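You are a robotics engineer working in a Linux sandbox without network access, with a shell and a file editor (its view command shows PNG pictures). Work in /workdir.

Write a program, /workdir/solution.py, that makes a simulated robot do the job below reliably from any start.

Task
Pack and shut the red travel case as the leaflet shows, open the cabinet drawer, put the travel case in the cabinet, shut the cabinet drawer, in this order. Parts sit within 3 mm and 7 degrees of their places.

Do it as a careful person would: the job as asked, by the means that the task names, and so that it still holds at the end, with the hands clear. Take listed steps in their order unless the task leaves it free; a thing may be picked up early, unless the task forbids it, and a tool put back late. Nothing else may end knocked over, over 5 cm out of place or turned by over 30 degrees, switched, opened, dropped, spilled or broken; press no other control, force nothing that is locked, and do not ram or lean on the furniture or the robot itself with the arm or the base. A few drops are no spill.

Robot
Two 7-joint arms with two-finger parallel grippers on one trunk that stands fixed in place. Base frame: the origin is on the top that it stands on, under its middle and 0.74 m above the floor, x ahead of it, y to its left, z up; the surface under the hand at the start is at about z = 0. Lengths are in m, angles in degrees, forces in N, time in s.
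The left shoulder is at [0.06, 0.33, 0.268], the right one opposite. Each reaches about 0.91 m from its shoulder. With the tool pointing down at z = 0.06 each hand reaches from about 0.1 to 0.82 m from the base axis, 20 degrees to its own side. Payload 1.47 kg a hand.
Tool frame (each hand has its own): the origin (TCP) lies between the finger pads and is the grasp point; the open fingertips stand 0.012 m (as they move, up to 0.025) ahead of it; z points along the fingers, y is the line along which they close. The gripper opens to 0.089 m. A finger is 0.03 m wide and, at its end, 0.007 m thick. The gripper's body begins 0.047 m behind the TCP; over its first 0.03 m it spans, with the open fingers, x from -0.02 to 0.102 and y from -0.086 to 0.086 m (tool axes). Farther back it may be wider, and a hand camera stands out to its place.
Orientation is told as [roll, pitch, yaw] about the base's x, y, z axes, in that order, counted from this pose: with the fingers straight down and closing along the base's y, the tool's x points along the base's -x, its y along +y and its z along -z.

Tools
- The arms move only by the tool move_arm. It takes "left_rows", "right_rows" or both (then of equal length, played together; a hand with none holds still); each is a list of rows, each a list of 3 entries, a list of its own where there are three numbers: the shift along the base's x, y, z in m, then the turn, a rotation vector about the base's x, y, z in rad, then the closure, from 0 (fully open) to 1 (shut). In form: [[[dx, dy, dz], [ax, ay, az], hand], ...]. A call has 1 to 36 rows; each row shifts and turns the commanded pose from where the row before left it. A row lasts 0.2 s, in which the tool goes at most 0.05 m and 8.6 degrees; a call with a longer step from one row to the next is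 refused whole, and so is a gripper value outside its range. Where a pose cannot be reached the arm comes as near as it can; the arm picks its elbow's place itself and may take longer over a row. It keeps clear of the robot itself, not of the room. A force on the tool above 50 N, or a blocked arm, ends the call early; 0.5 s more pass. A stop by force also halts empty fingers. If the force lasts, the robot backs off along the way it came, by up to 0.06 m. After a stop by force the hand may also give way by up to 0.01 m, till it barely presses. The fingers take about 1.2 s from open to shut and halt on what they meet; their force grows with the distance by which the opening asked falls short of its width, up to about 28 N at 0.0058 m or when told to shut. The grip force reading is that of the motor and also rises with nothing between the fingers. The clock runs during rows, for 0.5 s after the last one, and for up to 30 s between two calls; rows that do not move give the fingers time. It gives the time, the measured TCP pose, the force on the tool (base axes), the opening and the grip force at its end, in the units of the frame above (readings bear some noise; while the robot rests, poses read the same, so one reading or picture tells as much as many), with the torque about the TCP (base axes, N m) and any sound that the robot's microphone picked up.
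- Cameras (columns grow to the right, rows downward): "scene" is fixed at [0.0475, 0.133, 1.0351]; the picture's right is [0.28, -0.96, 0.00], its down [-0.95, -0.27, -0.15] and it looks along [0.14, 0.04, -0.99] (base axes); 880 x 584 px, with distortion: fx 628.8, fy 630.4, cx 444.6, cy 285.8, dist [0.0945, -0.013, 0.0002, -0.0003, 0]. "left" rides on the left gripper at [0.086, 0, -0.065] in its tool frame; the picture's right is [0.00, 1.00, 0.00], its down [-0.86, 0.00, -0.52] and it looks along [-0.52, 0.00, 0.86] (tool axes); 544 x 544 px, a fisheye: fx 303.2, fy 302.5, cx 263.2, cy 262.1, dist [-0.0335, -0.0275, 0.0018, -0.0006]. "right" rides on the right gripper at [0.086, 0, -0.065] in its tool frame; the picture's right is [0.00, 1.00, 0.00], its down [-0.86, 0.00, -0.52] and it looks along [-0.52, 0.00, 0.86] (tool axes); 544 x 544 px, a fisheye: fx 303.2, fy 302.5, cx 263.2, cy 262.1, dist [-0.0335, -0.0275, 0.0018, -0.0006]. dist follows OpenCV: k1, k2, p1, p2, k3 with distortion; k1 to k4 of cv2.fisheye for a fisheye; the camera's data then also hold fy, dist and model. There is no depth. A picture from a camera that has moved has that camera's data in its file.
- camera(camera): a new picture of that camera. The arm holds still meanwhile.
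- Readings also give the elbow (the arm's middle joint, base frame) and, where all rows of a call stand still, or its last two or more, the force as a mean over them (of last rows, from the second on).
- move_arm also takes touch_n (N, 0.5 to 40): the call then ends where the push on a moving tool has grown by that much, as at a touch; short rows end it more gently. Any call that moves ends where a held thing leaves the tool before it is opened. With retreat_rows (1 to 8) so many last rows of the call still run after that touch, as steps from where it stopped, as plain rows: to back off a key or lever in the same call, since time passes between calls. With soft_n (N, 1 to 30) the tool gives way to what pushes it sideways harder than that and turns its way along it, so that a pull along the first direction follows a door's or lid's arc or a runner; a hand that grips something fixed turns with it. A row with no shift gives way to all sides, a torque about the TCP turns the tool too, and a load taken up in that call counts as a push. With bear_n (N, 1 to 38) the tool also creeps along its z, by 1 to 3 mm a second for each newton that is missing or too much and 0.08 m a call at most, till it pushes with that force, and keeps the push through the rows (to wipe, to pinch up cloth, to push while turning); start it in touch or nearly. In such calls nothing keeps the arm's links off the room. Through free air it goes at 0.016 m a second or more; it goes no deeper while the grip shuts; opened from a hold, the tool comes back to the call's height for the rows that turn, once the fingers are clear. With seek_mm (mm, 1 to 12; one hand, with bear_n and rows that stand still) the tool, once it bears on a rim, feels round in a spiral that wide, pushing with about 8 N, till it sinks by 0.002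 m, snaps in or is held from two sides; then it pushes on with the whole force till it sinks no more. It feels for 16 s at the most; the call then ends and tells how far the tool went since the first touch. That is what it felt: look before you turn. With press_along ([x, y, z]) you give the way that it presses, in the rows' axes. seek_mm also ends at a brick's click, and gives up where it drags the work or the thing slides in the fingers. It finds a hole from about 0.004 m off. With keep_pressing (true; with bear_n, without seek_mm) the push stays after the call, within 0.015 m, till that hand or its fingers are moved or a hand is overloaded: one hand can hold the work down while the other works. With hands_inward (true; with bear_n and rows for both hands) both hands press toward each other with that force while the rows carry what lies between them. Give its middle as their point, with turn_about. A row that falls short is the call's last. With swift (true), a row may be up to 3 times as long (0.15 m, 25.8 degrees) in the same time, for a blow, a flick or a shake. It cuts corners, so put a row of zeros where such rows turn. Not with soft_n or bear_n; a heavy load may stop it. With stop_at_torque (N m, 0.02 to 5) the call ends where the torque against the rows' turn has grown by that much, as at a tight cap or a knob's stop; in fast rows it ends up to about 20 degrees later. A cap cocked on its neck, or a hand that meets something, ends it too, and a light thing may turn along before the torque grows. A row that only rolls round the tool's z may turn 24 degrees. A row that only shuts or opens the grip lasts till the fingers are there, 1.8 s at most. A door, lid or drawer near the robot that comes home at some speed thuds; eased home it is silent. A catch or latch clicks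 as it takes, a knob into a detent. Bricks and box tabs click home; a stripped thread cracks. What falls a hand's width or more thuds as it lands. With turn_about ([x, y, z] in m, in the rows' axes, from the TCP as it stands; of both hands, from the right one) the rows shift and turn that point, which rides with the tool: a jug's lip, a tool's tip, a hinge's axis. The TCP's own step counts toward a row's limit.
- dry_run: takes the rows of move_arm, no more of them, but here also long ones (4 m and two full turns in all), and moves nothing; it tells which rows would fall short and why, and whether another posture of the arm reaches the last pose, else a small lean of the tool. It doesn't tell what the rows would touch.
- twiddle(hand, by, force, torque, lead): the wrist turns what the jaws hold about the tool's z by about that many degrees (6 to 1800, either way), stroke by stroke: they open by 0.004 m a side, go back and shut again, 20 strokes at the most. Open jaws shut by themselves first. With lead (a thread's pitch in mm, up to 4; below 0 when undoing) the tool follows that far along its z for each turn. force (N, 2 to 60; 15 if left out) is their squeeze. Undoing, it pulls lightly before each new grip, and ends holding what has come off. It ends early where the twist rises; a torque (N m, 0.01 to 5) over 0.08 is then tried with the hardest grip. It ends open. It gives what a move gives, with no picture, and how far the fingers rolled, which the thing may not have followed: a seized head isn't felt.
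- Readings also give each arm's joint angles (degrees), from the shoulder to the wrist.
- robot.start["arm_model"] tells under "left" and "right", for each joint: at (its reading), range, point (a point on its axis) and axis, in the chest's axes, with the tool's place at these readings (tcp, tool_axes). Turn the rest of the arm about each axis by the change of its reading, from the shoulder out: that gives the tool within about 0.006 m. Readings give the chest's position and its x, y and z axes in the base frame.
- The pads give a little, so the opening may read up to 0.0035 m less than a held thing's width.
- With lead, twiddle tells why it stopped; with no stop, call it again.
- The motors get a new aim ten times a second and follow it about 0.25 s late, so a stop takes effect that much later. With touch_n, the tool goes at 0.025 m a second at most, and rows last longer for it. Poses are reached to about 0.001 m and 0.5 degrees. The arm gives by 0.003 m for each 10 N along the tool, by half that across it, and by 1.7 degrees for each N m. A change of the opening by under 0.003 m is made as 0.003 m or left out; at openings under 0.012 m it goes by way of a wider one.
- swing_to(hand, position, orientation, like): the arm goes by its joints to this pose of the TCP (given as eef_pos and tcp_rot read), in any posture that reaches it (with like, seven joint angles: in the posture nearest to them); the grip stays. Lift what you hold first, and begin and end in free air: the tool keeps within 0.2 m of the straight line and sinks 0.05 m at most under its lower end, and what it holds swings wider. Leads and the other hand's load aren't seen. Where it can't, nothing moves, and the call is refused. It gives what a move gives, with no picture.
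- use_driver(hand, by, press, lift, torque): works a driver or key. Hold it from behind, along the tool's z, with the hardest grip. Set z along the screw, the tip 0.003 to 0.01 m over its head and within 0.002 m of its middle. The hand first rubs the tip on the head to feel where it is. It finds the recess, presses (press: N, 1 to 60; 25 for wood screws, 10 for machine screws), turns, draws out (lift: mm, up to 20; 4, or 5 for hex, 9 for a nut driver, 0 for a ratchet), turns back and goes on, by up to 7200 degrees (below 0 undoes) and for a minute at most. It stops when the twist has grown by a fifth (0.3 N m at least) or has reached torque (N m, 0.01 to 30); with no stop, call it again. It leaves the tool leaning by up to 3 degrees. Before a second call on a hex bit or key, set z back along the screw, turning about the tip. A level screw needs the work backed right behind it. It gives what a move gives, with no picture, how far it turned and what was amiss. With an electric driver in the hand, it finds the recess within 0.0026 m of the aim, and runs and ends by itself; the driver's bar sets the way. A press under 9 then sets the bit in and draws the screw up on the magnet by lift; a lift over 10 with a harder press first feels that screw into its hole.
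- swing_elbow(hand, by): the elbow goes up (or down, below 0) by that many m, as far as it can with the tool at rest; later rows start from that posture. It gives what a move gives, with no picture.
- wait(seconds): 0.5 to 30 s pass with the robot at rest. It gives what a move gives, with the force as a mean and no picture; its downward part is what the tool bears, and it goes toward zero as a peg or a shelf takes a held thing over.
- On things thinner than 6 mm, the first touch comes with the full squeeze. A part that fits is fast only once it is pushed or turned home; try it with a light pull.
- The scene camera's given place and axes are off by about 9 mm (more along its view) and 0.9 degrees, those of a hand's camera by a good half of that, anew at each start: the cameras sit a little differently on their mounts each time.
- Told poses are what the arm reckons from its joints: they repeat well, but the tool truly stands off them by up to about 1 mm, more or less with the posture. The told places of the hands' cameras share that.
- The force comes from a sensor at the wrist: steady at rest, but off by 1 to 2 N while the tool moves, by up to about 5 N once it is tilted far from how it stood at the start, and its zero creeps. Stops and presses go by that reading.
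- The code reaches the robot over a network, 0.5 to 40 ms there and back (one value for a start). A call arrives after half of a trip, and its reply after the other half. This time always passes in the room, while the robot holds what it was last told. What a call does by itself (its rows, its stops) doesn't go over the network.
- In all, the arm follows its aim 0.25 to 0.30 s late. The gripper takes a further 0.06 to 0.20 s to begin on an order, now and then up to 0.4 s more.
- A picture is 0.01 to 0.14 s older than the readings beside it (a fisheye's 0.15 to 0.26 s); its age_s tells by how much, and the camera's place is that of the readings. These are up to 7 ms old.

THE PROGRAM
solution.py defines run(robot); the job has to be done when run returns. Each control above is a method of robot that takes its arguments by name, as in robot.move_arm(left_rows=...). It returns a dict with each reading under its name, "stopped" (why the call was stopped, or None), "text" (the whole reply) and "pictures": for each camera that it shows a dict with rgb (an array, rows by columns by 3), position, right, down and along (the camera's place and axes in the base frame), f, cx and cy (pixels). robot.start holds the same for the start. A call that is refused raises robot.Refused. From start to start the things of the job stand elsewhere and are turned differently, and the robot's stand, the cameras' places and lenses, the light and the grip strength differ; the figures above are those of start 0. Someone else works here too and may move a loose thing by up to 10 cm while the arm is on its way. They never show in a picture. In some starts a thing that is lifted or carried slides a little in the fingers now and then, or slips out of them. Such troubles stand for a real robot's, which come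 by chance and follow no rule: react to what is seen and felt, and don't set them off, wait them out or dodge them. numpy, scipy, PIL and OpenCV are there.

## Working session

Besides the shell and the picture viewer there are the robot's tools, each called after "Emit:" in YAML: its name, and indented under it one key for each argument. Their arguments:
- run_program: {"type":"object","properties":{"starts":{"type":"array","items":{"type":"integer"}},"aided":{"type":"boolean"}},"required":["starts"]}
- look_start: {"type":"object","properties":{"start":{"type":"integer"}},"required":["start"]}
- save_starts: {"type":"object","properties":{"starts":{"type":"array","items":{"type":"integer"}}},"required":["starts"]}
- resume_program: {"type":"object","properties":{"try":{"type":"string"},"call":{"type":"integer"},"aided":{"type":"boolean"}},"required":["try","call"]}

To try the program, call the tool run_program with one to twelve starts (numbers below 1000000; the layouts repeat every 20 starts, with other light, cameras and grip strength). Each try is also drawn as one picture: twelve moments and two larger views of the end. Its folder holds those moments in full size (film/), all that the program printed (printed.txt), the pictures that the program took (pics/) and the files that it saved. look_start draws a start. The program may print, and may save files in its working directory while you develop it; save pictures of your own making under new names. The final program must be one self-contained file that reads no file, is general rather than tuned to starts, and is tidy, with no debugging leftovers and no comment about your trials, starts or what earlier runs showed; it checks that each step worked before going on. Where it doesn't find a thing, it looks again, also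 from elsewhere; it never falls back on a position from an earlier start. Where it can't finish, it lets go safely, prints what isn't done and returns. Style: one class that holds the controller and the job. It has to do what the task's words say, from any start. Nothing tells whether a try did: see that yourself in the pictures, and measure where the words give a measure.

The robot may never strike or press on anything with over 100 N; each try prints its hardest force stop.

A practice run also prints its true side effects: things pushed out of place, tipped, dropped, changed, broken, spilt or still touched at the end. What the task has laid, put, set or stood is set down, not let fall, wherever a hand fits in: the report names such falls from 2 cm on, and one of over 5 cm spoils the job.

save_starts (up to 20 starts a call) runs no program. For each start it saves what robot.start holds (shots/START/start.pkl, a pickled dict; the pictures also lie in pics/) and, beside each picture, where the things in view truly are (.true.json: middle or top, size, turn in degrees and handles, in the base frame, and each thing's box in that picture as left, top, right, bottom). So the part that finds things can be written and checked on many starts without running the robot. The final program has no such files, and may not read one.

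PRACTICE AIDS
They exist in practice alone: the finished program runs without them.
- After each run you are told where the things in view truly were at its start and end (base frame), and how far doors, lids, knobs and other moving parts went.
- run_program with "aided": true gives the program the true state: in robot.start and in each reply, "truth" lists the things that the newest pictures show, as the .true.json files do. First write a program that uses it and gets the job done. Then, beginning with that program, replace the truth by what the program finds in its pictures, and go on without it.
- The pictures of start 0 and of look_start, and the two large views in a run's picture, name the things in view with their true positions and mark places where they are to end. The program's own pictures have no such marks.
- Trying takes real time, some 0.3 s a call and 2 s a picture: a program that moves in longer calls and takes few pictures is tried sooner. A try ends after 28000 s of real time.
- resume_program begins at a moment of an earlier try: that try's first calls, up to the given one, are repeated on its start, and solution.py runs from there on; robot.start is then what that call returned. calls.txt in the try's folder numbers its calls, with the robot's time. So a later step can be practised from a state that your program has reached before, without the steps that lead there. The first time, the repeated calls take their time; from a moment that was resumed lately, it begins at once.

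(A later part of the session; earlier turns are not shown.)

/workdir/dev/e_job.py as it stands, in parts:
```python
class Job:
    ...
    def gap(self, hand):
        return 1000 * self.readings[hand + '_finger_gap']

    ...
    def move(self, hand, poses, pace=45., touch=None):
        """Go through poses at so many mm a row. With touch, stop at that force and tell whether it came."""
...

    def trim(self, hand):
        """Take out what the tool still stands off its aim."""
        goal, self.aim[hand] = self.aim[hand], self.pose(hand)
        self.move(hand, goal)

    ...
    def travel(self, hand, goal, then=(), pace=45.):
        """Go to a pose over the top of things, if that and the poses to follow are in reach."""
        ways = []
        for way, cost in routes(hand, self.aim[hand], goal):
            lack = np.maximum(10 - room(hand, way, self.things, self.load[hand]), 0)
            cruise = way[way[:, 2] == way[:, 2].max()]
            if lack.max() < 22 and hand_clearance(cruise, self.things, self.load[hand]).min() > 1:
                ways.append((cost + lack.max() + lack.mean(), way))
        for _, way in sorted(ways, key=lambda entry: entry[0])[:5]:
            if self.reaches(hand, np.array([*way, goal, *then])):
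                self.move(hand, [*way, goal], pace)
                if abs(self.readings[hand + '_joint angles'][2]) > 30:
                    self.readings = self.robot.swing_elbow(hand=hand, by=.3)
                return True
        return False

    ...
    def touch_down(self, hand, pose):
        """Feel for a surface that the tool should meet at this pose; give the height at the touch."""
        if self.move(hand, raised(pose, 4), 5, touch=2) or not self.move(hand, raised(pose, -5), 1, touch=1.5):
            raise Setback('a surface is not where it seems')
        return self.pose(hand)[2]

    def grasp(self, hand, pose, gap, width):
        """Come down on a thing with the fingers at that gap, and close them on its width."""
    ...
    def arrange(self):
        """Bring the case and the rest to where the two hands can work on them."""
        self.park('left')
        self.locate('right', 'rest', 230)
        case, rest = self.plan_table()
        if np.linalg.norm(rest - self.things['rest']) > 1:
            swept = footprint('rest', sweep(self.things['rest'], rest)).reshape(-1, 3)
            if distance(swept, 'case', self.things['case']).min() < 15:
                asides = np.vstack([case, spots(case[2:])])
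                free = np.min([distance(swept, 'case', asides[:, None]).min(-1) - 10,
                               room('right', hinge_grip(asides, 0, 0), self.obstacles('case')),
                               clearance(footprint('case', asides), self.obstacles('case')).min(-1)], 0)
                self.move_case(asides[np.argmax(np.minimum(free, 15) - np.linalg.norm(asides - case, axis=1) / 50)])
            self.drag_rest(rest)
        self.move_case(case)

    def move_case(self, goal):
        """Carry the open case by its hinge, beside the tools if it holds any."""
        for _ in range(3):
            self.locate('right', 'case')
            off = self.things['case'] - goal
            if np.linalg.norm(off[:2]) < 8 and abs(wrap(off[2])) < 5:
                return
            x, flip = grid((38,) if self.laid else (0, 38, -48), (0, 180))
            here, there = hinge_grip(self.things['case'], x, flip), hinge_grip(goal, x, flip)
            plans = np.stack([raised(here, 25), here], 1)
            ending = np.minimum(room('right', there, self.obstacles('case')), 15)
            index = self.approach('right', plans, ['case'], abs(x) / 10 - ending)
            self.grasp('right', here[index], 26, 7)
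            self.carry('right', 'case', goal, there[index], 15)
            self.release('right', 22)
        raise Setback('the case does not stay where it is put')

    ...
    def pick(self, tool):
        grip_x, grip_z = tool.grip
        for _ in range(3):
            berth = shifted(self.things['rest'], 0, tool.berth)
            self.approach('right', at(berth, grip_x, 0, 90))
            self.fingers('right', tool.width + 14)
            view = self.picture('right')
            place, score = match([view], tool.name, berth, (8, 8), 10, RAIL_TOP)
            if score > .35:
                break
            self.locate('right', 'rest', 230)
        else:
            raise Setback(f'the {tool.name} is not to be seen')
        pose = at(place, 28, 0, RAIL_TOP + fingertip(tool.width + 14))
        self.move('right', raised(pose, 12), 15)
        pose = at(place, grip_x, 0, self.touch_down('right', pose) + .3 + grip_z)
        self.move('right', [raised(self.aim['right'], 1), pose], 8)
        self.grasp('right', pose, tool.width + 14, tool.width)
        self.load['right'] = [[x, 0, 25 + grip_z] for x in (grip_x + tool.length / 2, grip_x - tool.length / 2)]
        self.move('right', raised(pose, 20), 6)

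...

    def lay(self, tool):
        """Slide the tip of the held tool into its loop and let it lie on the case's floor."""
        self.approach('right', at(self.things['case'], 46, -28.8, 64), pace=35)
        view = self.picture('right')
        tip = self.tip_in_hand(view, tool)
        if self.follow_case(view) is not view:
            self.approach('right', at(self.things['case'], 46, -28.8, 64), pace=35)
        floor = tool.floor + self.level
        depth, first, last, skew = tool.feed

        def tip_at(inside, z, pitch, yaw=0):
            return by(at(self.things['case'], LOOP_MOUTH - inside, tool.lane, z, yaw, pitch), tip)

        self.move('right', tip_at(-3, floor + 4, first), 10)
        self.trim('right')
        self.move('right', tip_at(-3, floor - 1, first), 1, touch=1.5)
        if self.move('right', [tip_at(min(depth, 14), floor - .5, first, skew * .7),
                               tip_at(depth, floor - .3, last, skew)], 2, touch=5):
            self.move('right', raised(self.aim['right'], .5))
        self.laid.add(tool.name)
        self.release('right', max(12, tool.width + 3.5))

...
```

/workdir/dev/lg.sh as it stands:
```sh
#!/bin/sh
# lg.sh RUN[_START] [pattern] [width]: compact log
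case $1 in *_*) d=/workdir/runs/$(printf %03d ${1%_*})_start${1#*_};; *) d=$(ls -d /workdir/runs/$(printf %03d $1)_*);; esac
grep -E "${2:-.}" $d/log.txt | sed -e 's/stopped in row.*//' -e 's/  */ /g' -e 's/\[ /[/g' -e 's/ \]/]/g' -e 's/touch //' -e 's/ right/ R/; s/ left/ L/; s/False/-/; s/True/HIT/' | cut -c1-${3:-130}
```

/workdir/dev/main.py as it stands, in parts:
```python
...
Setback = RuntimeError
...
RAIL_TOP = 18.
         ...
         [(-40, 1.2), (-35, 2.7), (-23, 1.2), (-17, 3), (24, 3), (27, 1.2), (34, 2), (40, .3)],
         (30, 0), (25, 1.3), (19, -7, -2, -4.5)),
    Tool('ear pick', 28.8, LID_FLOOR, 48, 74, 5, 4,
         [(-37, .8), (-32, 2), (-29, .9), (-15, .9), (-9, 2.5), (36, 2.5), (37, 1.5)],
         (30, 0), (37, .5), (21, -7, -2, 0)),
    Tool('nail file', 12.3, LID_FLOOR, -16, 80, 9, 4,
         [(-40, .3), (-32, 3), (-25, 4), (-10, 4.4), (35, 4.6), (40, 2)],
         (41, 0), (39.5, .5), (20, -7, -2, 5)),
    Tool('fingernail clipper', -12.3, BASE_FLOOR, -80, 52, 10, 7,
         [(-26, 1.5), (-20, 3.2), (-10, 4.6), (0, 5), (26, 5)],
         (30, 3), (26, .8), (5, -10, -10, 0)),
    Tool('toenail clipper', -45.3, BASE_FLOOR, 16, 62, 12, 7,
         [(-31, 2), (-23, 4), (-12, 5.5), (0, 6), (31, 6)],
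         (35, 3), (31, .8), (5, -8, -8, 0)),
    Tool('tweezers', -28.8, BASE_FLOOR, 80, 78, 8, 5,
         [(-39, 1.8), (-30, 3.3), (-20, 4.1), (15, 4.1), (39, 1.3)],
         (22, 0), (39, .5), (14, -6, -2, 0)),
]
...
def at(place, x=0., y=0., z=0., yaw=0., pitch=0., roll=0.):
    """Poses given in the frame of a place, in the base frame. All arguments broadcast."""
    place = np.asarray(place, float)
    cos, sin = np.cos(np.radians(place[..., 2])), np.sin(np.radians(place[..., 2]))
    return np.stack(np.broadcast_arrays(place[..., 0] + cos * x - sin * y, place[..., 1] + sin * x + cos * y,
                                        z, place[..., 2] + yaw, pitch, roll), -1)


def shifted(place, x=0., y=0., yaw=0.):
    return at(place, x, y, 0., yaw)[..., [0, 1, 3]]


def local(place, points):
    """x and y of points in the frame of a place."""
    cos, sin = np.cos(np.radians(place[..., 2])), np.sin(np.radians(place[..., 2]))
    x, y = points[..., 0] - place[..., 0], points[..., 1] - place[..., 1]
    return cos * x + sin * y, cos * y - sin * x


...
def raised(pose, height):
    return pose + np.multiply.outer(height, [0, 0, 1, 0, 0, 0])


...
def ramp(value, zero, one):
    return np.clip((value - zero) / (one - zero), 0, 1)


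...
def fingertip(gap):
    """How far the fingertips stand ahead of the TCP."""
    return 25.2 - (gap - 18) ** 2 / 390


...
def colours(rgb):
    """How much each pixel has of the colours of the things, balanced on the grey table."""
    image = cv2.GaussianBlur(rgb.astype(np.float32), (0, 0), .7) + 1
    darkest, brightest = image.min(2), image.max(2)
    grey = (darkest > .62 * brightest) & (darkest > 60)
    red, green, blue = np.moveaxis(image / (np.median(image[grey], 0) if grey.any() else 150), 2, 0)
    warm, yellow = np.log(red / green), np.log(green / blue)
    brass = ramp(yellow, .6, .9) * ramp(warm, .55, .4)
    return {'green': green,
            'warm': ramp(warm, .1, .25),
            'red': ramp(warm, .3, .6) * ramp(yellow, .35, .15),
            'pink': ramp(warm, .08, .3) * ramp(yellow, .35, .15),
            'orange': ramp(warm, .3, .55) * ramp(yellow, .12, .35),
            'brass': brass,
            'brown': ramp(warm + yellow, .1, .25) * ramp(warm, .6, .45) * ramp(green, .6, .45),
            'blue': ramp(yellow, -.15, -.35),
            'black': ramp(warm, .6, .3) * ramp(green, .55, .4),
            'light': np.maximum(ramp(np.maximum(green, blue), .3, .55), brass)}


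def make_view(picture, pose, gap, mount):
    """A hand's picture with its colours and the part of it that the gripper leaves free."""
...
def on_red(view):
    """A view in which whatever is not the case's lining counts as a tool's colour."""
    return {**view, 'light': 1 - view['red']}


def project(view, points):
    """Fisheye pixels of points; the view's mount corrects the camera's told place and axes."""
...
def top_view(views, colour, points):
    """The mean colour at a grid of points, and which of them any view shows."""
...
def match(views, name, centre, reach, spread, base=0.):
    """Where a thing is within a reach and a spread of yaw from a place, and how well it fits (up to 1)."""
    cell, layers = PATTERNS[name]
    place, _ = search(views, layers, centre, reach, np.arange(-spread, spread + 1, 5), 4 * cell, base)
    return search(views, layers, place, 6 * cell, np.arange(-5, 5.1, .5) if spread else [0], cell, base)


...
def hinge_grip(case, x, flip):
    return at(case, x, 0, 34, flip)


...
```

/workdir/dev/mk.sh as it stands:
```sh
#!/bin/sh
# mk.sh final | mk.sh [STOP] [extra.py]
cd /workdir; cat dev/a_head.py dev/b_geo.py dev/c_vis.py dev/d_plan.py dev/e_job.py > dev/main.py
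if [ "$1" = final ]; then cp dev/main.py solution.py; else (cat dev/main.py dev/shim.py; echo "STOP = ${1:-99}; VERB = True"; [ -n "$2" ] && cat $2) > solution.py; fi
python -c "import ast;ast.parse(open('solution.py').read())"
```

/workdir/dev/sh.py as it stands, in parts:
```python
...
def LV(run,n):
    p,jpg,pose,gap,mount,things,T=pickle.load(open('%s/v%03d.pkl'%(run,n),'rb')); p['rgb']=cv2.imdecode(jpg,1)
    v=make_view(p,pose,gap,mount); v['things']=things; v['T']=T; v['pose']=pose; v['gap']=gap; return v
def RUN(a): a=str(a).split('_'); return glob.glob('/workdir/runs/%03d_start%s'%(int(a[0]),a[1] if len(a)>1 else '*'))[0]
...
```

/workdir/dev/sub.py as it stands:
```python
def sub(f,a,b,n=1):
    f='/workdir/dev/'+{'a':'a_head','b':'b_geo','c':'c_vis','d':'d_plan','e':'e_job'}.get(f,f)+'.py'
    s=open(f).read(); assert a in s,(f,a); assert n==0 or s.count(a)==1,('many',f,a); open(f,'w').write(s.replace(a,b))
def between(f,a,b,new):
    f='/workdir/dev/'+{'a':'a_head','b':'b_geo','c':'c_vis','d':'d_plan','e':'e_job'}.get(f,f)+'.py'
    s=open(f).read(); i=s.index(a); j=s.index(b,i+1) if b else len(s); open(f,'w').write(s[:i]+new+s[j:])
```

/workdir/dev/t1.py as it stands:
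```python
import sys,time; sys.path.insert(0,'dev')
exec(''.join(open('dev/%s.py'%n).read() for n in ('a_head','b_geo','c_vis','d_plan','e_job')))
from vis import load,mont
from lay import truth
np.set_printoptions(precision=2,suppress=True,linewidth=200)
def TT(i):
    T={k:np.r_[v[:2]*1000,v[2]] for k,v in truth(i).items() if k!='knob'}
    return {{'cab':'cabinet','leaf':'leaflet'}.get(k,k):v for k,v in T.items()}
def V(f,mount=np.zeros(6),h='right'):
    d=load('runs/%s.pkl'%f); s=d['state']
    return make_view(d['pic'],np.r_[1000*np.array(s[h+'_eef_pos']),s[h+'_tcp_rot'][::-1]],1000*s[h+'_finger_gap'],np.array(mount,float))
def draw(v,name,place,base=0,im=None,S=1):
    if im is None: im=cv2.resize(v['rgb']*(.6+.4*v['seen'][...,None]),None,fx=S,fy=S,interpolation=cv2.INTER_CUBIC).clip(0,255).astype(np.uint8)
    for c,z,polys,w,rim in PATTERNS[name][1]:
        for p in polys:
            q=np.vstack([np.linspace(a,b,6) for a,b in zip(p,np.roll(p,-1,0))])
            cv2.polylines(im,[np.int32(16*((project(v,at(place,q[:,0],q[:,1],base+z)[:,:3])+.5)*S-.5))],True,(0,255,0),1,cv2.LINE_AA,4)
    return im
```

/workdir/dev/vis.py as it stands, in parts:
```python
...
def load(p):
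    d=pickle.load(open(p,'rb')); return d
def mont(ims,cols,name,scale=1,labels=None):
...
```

View /workdir/v/a.png

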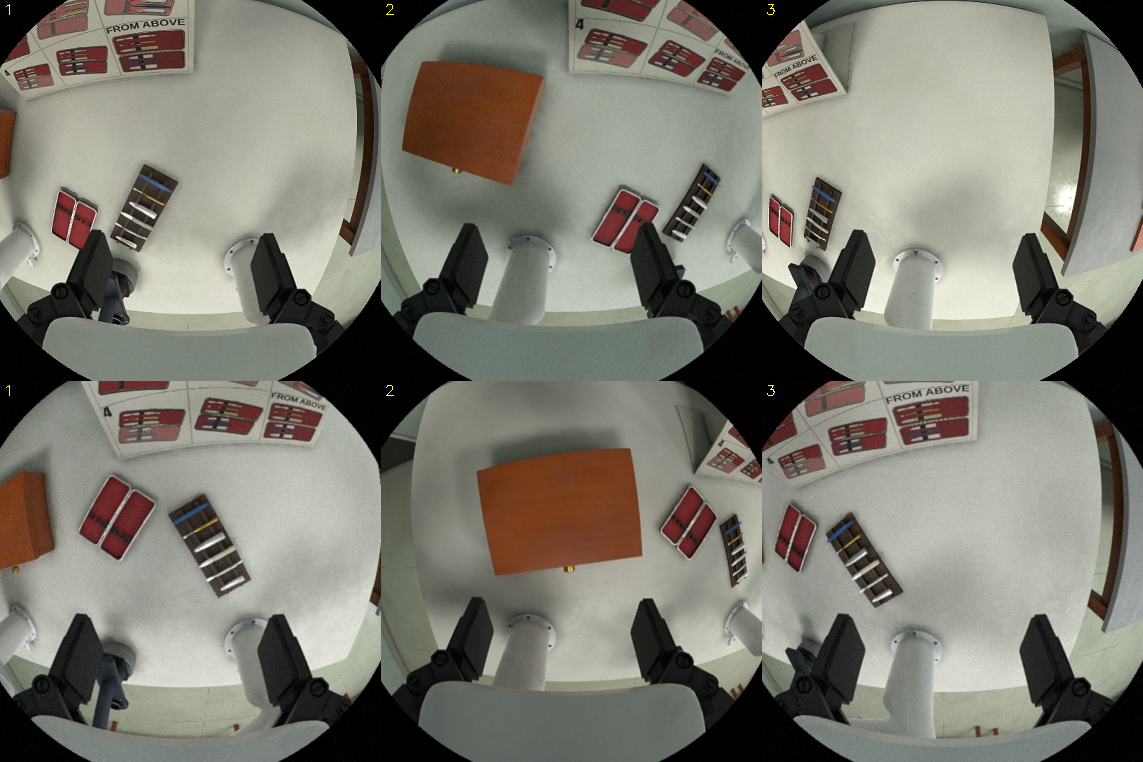

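```bash
cd /workdir && cat > dev/t8.py <<'E'
exec(open('/workdir/dev/sh.py').read().split("if __name__")[0])
def SV(i,h):
    s=pickle.load(open(f'shots/{i}/start.pkl','rb'))
    return make_view(s['pictures'][h],np.r_[1000*np.array(s[h+'_eef_pos']),s[h+'_tcp_rot'][::-1]],88.8,np.zeros(6))
def logs(rgb):
    image = cv2.GaussianBlur(rgb.astype(np.float32), (0, 0), .7) + 1
    darkest, brightest = image.min(2), image.max(2)
    grey = (darkest > .62 * brightest) & (darkest > 60)
    red, green, blue = np.moveaxis(image / (np.median(image[grey], 0) if grey.any() else 150), 2, 0)
    return {'W':np.log(red / green),'Y': np.log(green / blue),'G':green}
if __name__=='__main__':
  ims=[]
  for i,v in [(0,LV(RUN('35_0'),1)),(1,LV(RUN('35_1'),1)),(2,LV(RUN('35_2'),1)),(3,LV(RUN('35_3'),1))]+[(i,SV(i,'right')) for i in (5,6,9,12,14,17)]:
    T=TT(i); v.update(logs(v['rgb'])); y,x=np.mgrid[120:-120:-1,-60:60:1.]
    P=at(T['rest'],x,y,8)[...,:3]
    im=cv2.remap(v['rgb'],project(v,P).astype(np.float32),None,cv2.INTER_CUBIC)
    m={k:top_view([v],k,P)[0] for k in ('W','Y','G','brown','blue')}
    d=(m['G']<.5)&(abs(x)<45)&(abs(y)<105)
    print(i,[np.percentile(m[k][d],[10,50,90]).round(2).tolist() for k in 'WYG'] if d.any() else '',d.mean().round(2))
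    ims.append(np.vstack([im,np.uint8(255*np.dstack([m['brown'],0*x,m['blue']]))]))
  mont(ims,10,'v/a.png')
E
python dev/t8.py
```

```text
0 [[0.06, 0.13, 0.17], [0.01, 0.05, 0.12], [0.24, 0.33, 0.42]] 0.38
1 [[0.05, 0.16, 0.22], [-0.02, 0.05, 0.13], [0.21, 0.3, 0.43]] 0.42
2 [[0.06, 0.19, 0.26], [0.02, 0.1, 0.2], [0.19, 0.26, 0.41]] 0.42
3 [[0.05, 0.18, 0.24], [0.02, 0.11, 0.19], [0.2, 0.26, 0.4]] 0.45
5 [[0.04, 0.23, 0.29], [0.01, 0.14, 0.23], [0.18, 0.27, 0.42]] 0.42
6 [[0.1, 0.23, 0.33], [0.05, 0.15, 0.3], [0.16, 0.28, 0.41]] 0.41
9 [[0.0, 0.0, 0.19], [0.0, 0.0, 0.14], [0.0, 0.0, 0.39]] 0.54
12 [[0.1, 0.23, 0.3], [0.07, 0.16, 0.3], [0.16, 0.27, 0.4]] 0.43
14 [[0.07, 0.26, 0.31], [0.03, 0.17, 0.26], [0.16, 0.25, 0.38]] 0.44
17 [[0.0, 0.18, 0.26], [-0.0, 0.07, 0.18], [0.12, 0.27, 0.41]] 0.45
```

View /workdir/v/a.png

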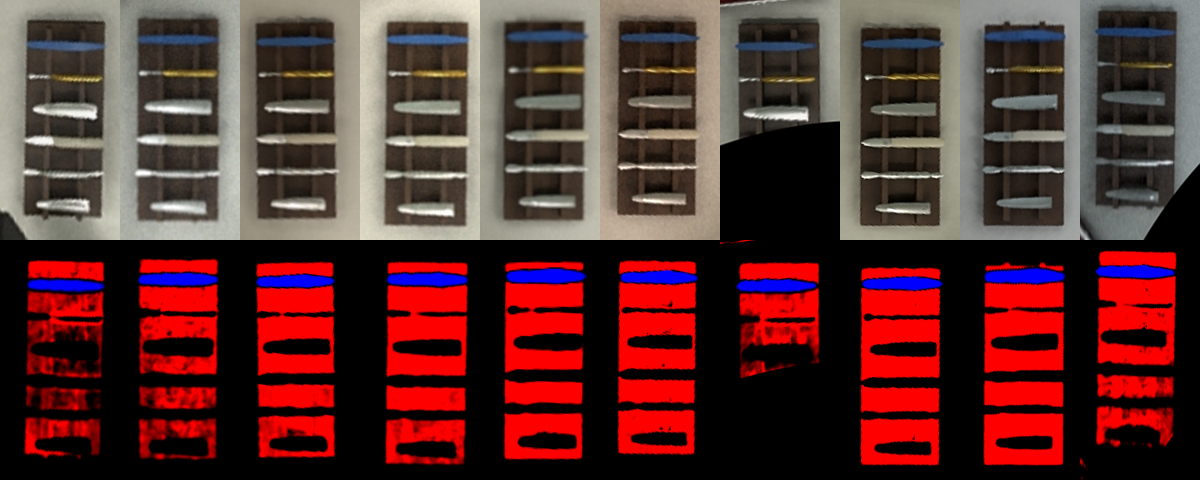

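```bash
cd /workdir && python - <<'E'
exec(open('dev/sub.py').read())
sub('c',"ramp(warm + yellow, .1, .25) * ramp(warm, .6, .45) * ramp(green, .6, .45)","ramp(warm + yellow, 0, .1) * ramp(warm, .6, .45) * ramp(green, .65, .5)")
E
dev/lg.sh 35_2 . 130 | sed -n '/== 2/,$p' | grep -v -E 'elbow|match case' | head -32; echo;  dev/lg.sh 35_3 . 130 | sed -n '/== 2/,$p' | grep -v -E 'elbow|match case|pic|fit case' | head -90
```

```text
== 2 make room to work call 42 t=58 real 33
 pic 10 R [312.9 -277.7 152.3 -87.9 18.1 -0.1] j [16 -40 -19 164 7 54 -94] t=64
 match rest [311.7 -220.1 -80.5] d [4. -1. -0.5] 0.63
 plan_table (array([330., 0., -140.]), array([351.7, -220.1, -60.5]))
 pic 11 R [312.1 -281.5 152. -87.9 18.1 -0.1] j [15 -40 -19 164 6 55 -95] t=70
 match rest [311.9 -221.1 -80.5] d [1. -0. 0.] 0.63
 R - [412.6 -203.8 32. -170. -0.1 -0.4] off [-0.9 0.3 0.] F [0.1 -0.3 0.1] gap 62.0 
 closed R [412.9 -203.6 32.4 -170. 0. -0.3] gap 40.0 grip 27.2 F [0.2 -0.2 0.4]
 R - [440.2 -169.2 32.7 -150.4 0.1 -0.2] off [-1.2 0.2 0.7] F [0.8 -0.2 -0.3] gap 40.0 
 pic 12 R [329. -277.7 152.1 -110.3 18.3 0.] j [5 -41 -6 167 17 48 -80] t=90
 match rest [350.3 -219.7 -61.5] d [-1. -1. -1.] 0.70
 pic 13 R [284.8 -14.9 82.1 -70.3 18.2 0.] j [38 -4 11 151 37 28 -91] t=94
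 fit case (array([265.6, 43.3, 85.9]), 124)
 R HIT [264.5 43.4 36.8 86.3 0.3 -0.1] off [-1.1 0.1 2.8] F [0.3 -0.1 1.2] gap 26.4 
make room to work: the fingers met something on the way down
== 2 make room to work call 72 t=106 real 61
 pic 14 R [375.2 -163.2 151.5 66.1 18.1 -0.2] j [16 -4 17 133 -9 66 152] t=110
 match rest [349.5 -220.2 -61.5] d [-0. -1. 0.] 0.66
 plan_table (array([330., 0., -140.]), array([349.5, -220.2, -61.5]))
 pic 15 R [247.8 102.7 81.3 106.2 17.9 -0.1] j [51 23 21 111 -20 63 158] t=118
 fit case (array([265.8, 43.2, 85.9]), 116)
 R HIT [265.4 43.6 36.9 86.1 0. 0.1] off [-0.4 0.4 2.9] F [0.5 0.2 1.2] gap 26.4 
make room to work: the fingers met something on the way down
== 2 make room to work call 85 t=125 real 72
 pic 16 R [374.2 -164.5 151.1 65.6 17.8 -0.2] j [25 -4 8 133 -9 66 152] t=129
 match rest [349.5 -220.2 -61.5] d [0. 0. 0.] 0.66
 plan_table (array([330., 0., -140.]), array([349.5, -220.2, -61.5]))
 pic 17 R [248.8 101.9 81.5 105.7 17.9 -0.3] j [48 24 24 111 -22 63 159] t=136
 fit case (array([266. , 43.9, 85.9]), 115)
 R HIT [266. 43.7 36.8 85.7 0. -0.1] off [-0. -0.2 2.8] F [0.9 -0.2 1.7] gap 26.4 
make room to work: the fingers met something on the way down
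== 2 make room to work call 97 t=143 real 83

== 2 make room to work call 42 t=58 real 36
 match rest [352.9 -171.3 -121.5] d [1. -2. 0.5] 0.61
 plan_table (array([230., 140., -110.]), array([352.9, -171.3, -121.5]))
 R HIT [310.2 44.6 36.1 6.9 0.1 0.] off [-0.7 0.4 2.1] F [0.2 0.2 0.7] gap 26.0 
make room to work: the fingers met something on the way down
== 2 make room to work call 56 t=80 real 52
 match rest [352.9 -171.3 -121.5] d [-0. 0. 0.] 0.65
 plan_table (array([230., 140., -110.]), array([352.9, -171.3, -121.5]))
 R HIT [311.2 44.8 36.2 7. 0. 0.] off [0.2 0. 2.2] F [-0.2 0.1 -0.5] gap 26.0 
make room to work: the fingers met something on the way down
== 2 make room to work call 68 t=97 real 63
 match rest [352.9 -171.3 -121.5] d [-0. 0. 0.] 0.64
 plan_table (array([230., 140., -110.]), array([352.9, -171.3, -121.5]))
 R - [311.2 44.4 33.7 7. 0.2 -0.1] off [0.4 -0.6 -0.3] F [0. 0.6 -0.2] gap 26.0 
 closed R [311.3 44.5 34.1 7. 0.2 -0.1] gap 6.7 grip 27.0 F [-0.3 0.3 1.]
 R HIT [230.3 140.1 33.9 -110.1 0. 0.] off [0.3 0.1 1.9] F [0.2 0.4 0.4] gap 6.7 
== 3 feel the height of the case call 91 t=128 real 82
 closed R [230. 78.5 81.4 -90.1 17.9 -0.1] gap 0.0 grip 22.6 F [0.1 0.6 -0.2]
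 R - [189.6 114. 32.9 -109.7 0.1 0.1] off [0.1 -0.4 -0.5] F [0. 0.1 0.2] gap 0.0 
 R HIT [189.1 114.2 29. -109.6 0.1 0.1] off [-0.4 -0.2 4.6] F [-0.1 0. 0.3] gap 0.0 
 level -0.3692307692307679
== 4 calibrate the L hand's camera call 98 t=137 real 86
 solve [228.3 138.6 -110.6] [0.6, -1.21, 5.28, 0.26, -0.83, 0.35] 0.27
== 5 pack the cuticle pusher call 132 t=189 real 111
 match cuticle pusher [312.5 -147. -121.5] d [0.4 0.8 0.] 0.58
 R - [298.4 -170.7 47. -121.7 -0.2 -0.2] off [0.6 0.1 -0.2] F [0. 0.5 -0.1] gap 19.9 
 R HIT [298.5 -170.5 43.2 -121.7 -0.2 -0.2] off [0.7 0.3 5.] F [-0.3 0.4 0.5] gap 19.9 
 R - [296.1 -172.4 43. -121.4 0.1 0.] off [-0.7 0.1 -0.5] F [0.1 0.4 -0.5] gap 19.9 
 closed R [296.1 -172.4 42.9 -121.4 0.1 0.] gap 6.0 grip 27.4 F [0. 0.4 -0.2]
 match cuticle pusher [194.7 134.3 -110.4] d [-0.8 -0.4 0.] 0.55
 tip_in_hand cuticle pusher [70.8 -0.4 24.8]
 R HIT [250.4 71.4 39.5 -110.7 -7.1 0.4] off [0.2 0.7 0.9] F [0. 0.1 -0.3] gap 6.0 
 R - [252. 89.9 34.5 -114.8 -2.1 -0.6] off [0.1 -1. 1.2] F [0.2 0.3 -0.3] gap 6.0 
 true lie [8.5 41.3 -5.]
 match cuticle pusher [264.9 115.6 -114.2] d [8. -3.2 -5.] 0.69
 lie_of cuticle pusher [8. 42.1 -5.]
 closed R [241.4 83.9 47.9 160.8 0.1 -0.3] gap 0.0 grip 23.2 F [0.2 0.2 -0.2]
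 L HIT [256. 213.5 32.9 -109.2 -25.3 0.] off [1.7 0. 5.9] F [0. 0.5 0.3] gap 58.0 
 R - [241.3 83.9 32.6 160.7 0.1 -0.2] off [-0.6 -0.6 0.6] F [-0.1 0.2 0.1] gap 0.0 
 R - [258.3 114.5 33.4 160.7 0.1 -0.3] off [0. -0.7 1.4] F [-0.3 -0.8 2.3] gap 0.0 
 true lie [-17.5 46.1 -4.]
 match cuticle pusher [276.4 137.9 -113.1] d [-17.2 0.4 -4.] 0.58
 lie_of cuticle pusher [-17.2 45.7 -4.]
 L HIT [253.9 213.2 33.1 -109.2 -25.1 0.3] off [-0.3 -0. 6.1] F [0. 0.4 0.6] gap 58.0 
 R - [255.8 104.4 32.8 160.9 -0.7 -0.4] off [1.9 -2.3 0.8] F [0.6 0.4 0.] gap 0.0 
 R - [260.4 113. 33. 160.9 -0.7 -0.5] off [2.2 -2. 1.] F [0.2 0.3 0.4] gap 0.0 
 true lie [-18.5 45.8 -4.]
 match cuticle pusher [276.8 138.3 -113.1] d [-18. 0.4 -4.] 0.56
 lie_of cuticle pusher [-18. 45.7 -4.]
 L HIT [254.2 212.1 33.3 -108.9 -24.9 -0.2] off [-0. -0.8 6.3] F [-0.2 0.6 0.4] gap 58.0 
 R - [256.2 104.6 31.8 160.7 -0.5 -0.2] off [2. -2.4 -0.2] F [0.1 0.3 -0.4] gap 0.0 
 R - [260.4 111.6 32.7 160.7 -0.4 -0.3] off [2.2 -3. 0.7] F [0.4 0. 0.1] gap 0.0 
 true lie [-18.5 45.8 -4.]
 match cuticle pusher [276.5 138.7 -113.1] d [-18.8 0.5 -4.] 0.57
 lie_of cuticle pusher [-18.8 45.8 -4.]
 L HIT [252.7 212.9 33.1 -109.3 -25.1 0.] off [-0.9 0.4 6.1] F [-0.1 0.2 0.4] gap 58.0 
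 R - [256.1 105. 31.9 160.8 -0.4 -0.4] off [2.1 -2.4 -0.1] F [0.2 0.3 -0.3] gap 0.0 
 R - [259.1 111.5 32.5 160.8 -0.4 -0.4] off [1.5 -2.7 0.5] F [-0.1 0.3 -0.1] gap 0.0 
 true lie [-19.4 45.5 -4.]
 match cuticle pusher [276.6 138.7 -112.7] d [-18.8 0.4 -3.5] 0.57
 lie_of cuticle pusher [-18.8 45.7 -3.5]
 L HIT [253.8 212.6 33. -109.2 -25. 0.1] off [-0.1 0.2 6.] F [-0.6 0.3 0.5] gap 58.0 
 R - [255.6 104.6 31.8 160.9 -0.1 -0.3] off [1.3 -2.7 -0.2] F [0.1 0.2 0.1] gap 0.0 
 R - [259.3 112. 32.1 160.9 -0.1 -0.4] off [1.4 -2.2 0.1] F [-0.5 -0.2 1.8] gap 0.0 
pack the cuticle pusher: the cuticle pusher does not go into its place
== 5 pack the cuticle pusher call 242 t=360 real 202
 dry run fails R [258.1 110.1 116.4 -199.1 -0.1 -0.4] [213.5 146. 71.6 160.9 18. 0.]
 dry run fails R [258.1 110.1 131.4 -199.1 -0.1 -0.4] [213.5 146. 71.6 160.9 18. 0.]
 dry run fails R [258.1 110.1 151.4 -199.1 -0.1 -0.4] [213.5 146. 71.6 160.9 18. 0.]
 true lie [-20.3 45.1 -4.]
 match cuticle pusher [277. 140. -112.6] d [-20.4 0.5 -3.5] 0.57
 lie_of cuticle pusher [-20.4 45.8 -3.5]
 R - [381.4 -221.7 47.8 -121.7 -0.6 -0.1] off [1.3 -1.4 0.6] F [0.2 0.3 -0.1] gap 18.7 
 R HIT [381.4 -221.7 42.9 -121.7 -0.6 -0.1] off [1.3 -1.4 4.7] F [0. -0.2 0.2] gap 18.7 
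 R - [378.8 -221.6 43.4 -121.2 -0.1 0.1] off [-0.3 0.4 0.2] F [0.1 0.4 -0.4] gap 18.7 
 closed R [379.7 -221.8 45.7 -121.2 0. 0.2] gap 0.0 grip 21.9 F [-0.2 -0.6 5.4]
 R - [378.3 -219.3 47.1 -119.3 -0.3 0.] off [0.2 -0.2 -0.1] F [-0.1 0.3 -0.3] gap 18.7 
 R HIT [378.8 -219.2 43. -119.2 -0.3 0.] off [0.7 -0.1 4.8] F [0.1 0.5 0.2] gap 18.7 
 R - [377.1 -220.4 43.3 -119.3 0.4 -0.2] off [-0. 0.4 0.] F [0.1 0.4 -0.3] gap 18.7 
 closed R [378.3 -220.1 45.8 -118.8 0.6 -0.1] gap 0.0 grip 21.8 F [0. -0.2 5.2]
 R - [378. -218.1 47.3 -121.6 0. 0.1] off [-0.3 -0.3 0.1] F [0.2 0.4 -0.5] gap 18.7 
 R HIT [378.5 -218.2 43. -121.5 0. 0.1] off [0.2 -0.4 4.8] F [-0.1 0.3 0.2] gap 18.7 
 R - [376.7 -218.8 43.3 -121.5 0. 0.2] off [-0.6 0.7 0.] F [-0.3 0.3 -0.5] gap 18.7 
 closed R [378.8 -218.9 46.9 -121.6 0.3 0.4] gap 0.0 grip 21.9 F [0.7 -1.4 7.2]
 match rest [352.9 -171.3 -121.5] d [-0. 0. 0.] 0.71
 match rest [352.9 -171.3 -121.5] d [-0. 0. 0.] 0.70
 match rest [352.9 -171.3 -121.5] d [-0. 0. 0.] 0.71
```

```bash
cd /workdir && dev/lg.sh 35_3 'ear pick|pic ' 110 | tail -16; grep -h -A0 "closed right" runs/027_start13/log.txt runs/028_start13/log.txt | grep -v "gap 0.0" | cut -c1-110 | head -8; python dev/sh.py 35_3 29 31 32 36 S=1.2 crop=130,60,410,400
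```

```text
== 6 pack the ear pick call 276 t=398 real 218
 pic 34 R [377.8 -222.2 90.5 -121.5 0. 0.2] j [34 -12 -15 154 -5 36 -35] t=400
 match ear pick [393. -194. -121.5] d [-1.6 -2. 0.] 0.46
pack the ear pick: the grip missed
== 6 pack the ear pick call 289 t=413 real 225
 pic 35 R [378.5 -221.7 90.5 -121.7 0.2 -0.3] j [33 -11 -15 154 -4 36 -36] t=415
 match ear pick [394.8 -195.6 -123.5] d [-1.2 0.4 -2.] 0.27
 pic 36 R [321.1 -223.8 151.6 -121.6 18.1 -0.2] j [30 -47 -18 171 -1 40 -41] t=419
 pic 37 R [378.1 -221.9 90.4 -121.8 0.2 -0.2] j [32 -11 -13 154 -4 36 -36] t=422
 match ear pick [395. -195.2 -123.5] d [-1.6 0.4 -2.] 0.29
 pic 38 R [321.1 -223.3 151.9 -121.7 18. -0.1] j [30 -47 -19 171 -2 40 -40] t=426
 pic 39 R [378. -222.5 90.8 -121.4 0.1 -0.4] j [33 -11 -15 154 -4 37 -36] t=429
 match ear pick [395. -195.2 -123.] d [-1.6 0.4 -1.5] 0.27
 pic 40 R [321.1 -224. 152. -121.8 18.1 -0.2] j [30 -47 -19 171 -3 40 -40] t=432
pack the ear pick: the ear pick is not to be seen
Not done: pack the ear pick, pack the nail file, pack the fingernail clipper, pack the toenail clipper, pack t
    closed right [ 326.8 -237.5   46.9  -95.4    0.    -0.1] gap 9.9 grip 27.7 F [0.3 0.  0.1]
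--
--
    closed right [ 423.  -249.5   46.8  -95.1   -0.2    0.3] gap 11.9 grip 27.6 F [0.2 0.2 0.2]
--
--
    closed right [ 487.7 -243.7   44.3  -95.5   -0.2    0.2] gap 7.5 grip 28.1 F [0.2 0.1 0.5]
--
```

View /workdir/v/a.png

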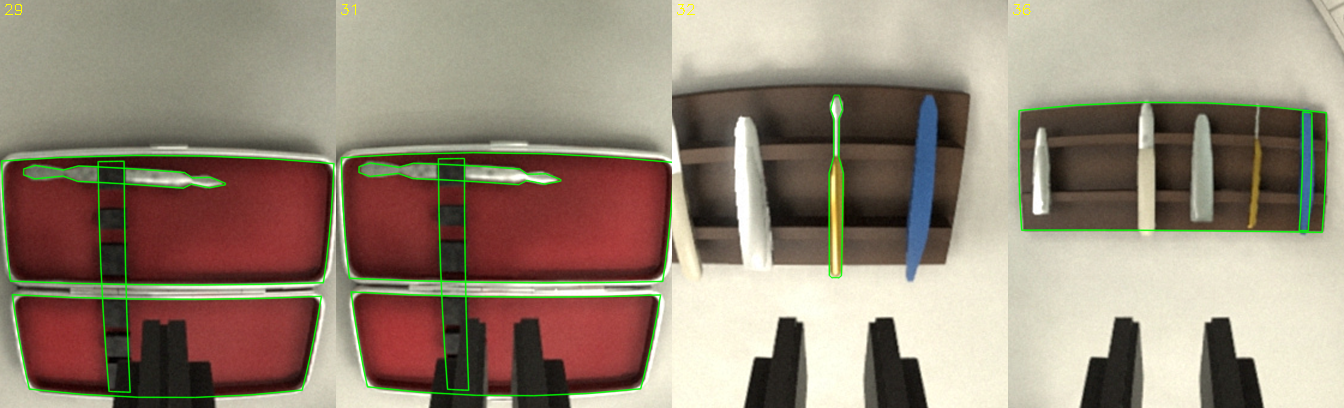

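```bash
cd /workdir && python dev/sh.py 35_3 32 33 34 35 39 S=3 crop=225,125,305,300 raw=1 C=5; grep -h "closed right" runs/02[3-6]_start13/log.txt | grep -E "gap [2-6]\." | cut -c1-110
```

```text
    closed right [220.7  14.4  34.    0.    0.    0. ] gap 6.8 grip 28.3 F [-0.1 -0.5  1.4]
    closed right [ 455.3 -248.2   43.9  -95.8   -0.2    0.1] gap 4.8 grip 26.8 F [ 0.  -0.3  0.1]
    closed right [ 455.5 -248.8   44.   -95.7   -0.1    0.2] gap 5.1 grip 26.5 F [-0.4  0.   0.4]
    closed right [ 358.4 -239.4   43.9  -95.6   -0.4    0.2] gap 6.1 grip 27.9 F [ 0.1 -0.2  0.3]
    closed right [ 359.1 -240.4   43.8  -95.7   -0.1    0. ] gap 6.1 grip 27.3 F [0.1 0.  0.1]
    closed right [ 454.9 -248.5   44.2  -95.3   -0.1    0. ] gap 4.8 grip 26.5 F [0.1 0.  0. ]
```

View /workdir/v/a.png

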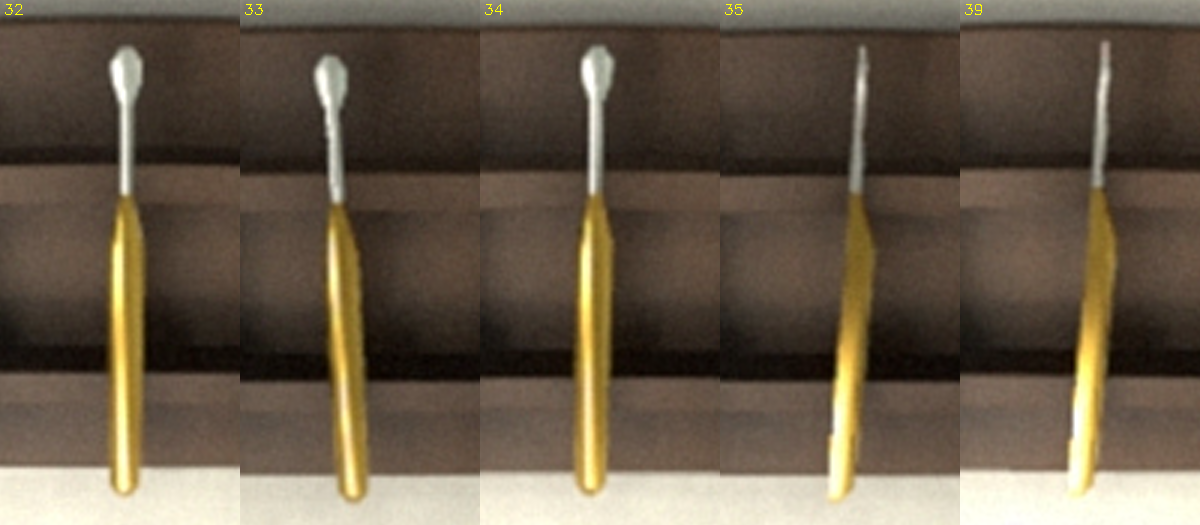

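```bash
cd /workdir && python - <<'E'
exec(open('dev/sub.py').read())
sub('a',"(30, 0), (37, .5), (21, -7, -2, 0)","(37.5, -1.8), (37, .5), (21, -7, -2.5, 0)")
sub('a',"(30, 0), (25, 1.3)","(30, -.8), (25, 1.3)")
sub('a',"(41, 0), (39.5, .5)","(41, -1), (39.5, .5)")
sub('a',"(30, 3), (26, .8)","(30, 2.7), (26, .8)")
sub('a',"(35, 3), (31, .8)","(35, 2.7), (31, .8)")
sub('a',"(22, 0), (39, .5)","(22, -.6), (39, .5)")
between('e',"        pose = at(place, 28, 0, RAIL_TOP","    def lay(",'''        gap = tool.width + 14
        pose = at(place, 28, 0, RAIL_TOP + fingertip(gap))
        self.move('right', raised(pose, 12), 15)
        rail = self.touch_down('right', pose)
        pose = at(place, grip_x, 0, rail + grip_z)
        self.move('right', [raised(self.aim['right'], 1), at(place, grip_x, 0, rail + max(grip_z, 1)), pose], 8)
        self.grasp('right', pose, gap, tool.width)
        depth = self.pose('right')[2] - rail + fingertip(gap)
        self.load['right'] = [[x, 0, depth] for x in (grip_x + tool.length / 2, grip_x - tool.length / 2)]
        self.move('right', raised(pose, 20), 6)

    def tip_in_hand(self, view, tool):
        """The underside of the held tool's tip, in the tool frame."""
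        pose, depth = self.pose('right'), self.load['right'][0][2]
        held = np.r_[pose[:2], pose[3]]
        place, score = match([on_red(view)], tool.name, shifted(held, -tool.grip[0]), (8, 2), 0, pose[2] - depth)
        if score < .25 or self.gap('right') < max(tool.width - 4, .8):
            raise Setback(f'the {tool.name} is not in the hand as it should be')
        x, y = local(held, shifted(place, -tool.length / 2))
        return np.array([-x, y, depth])

''')
sub('e','''                    self.readings = self.robot.swing_elbow(hand=hand, by=.3)
''','''                    self.readings = self.robot.swing_elbow(hand=hand, by=.3)
                self.trim(hand, 1.2)
''')
sub('e','''    def trim(self, hand):
        """Take out what the tool still stands off its aim."""
        goal, self.aim[hand] = self.aim[hand], self.pose(hand)
        self.move(hand, goal)''','''    def trim(self, hand, tolerance=.3):
        """Take out what the tool still stands off its aim."""
        goal, pose = self.aim[hand], self.pose(hand)
        if np.linalg.norm(goal[:3] - pose[:3]) > tolerance:
            self.aim[hand] = pose
            self.move(hand, goal)''')
sub('e',"(38,) if self.laid else (0, 38, -48)","(38,) if self.laid else (5, 38, -48)")
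sub('e',"hinge_grip(asides, 0, 0)","hinge_grip(asides, 5, 0)")
E
dev/mk.sh
```

```text
(no output)
```

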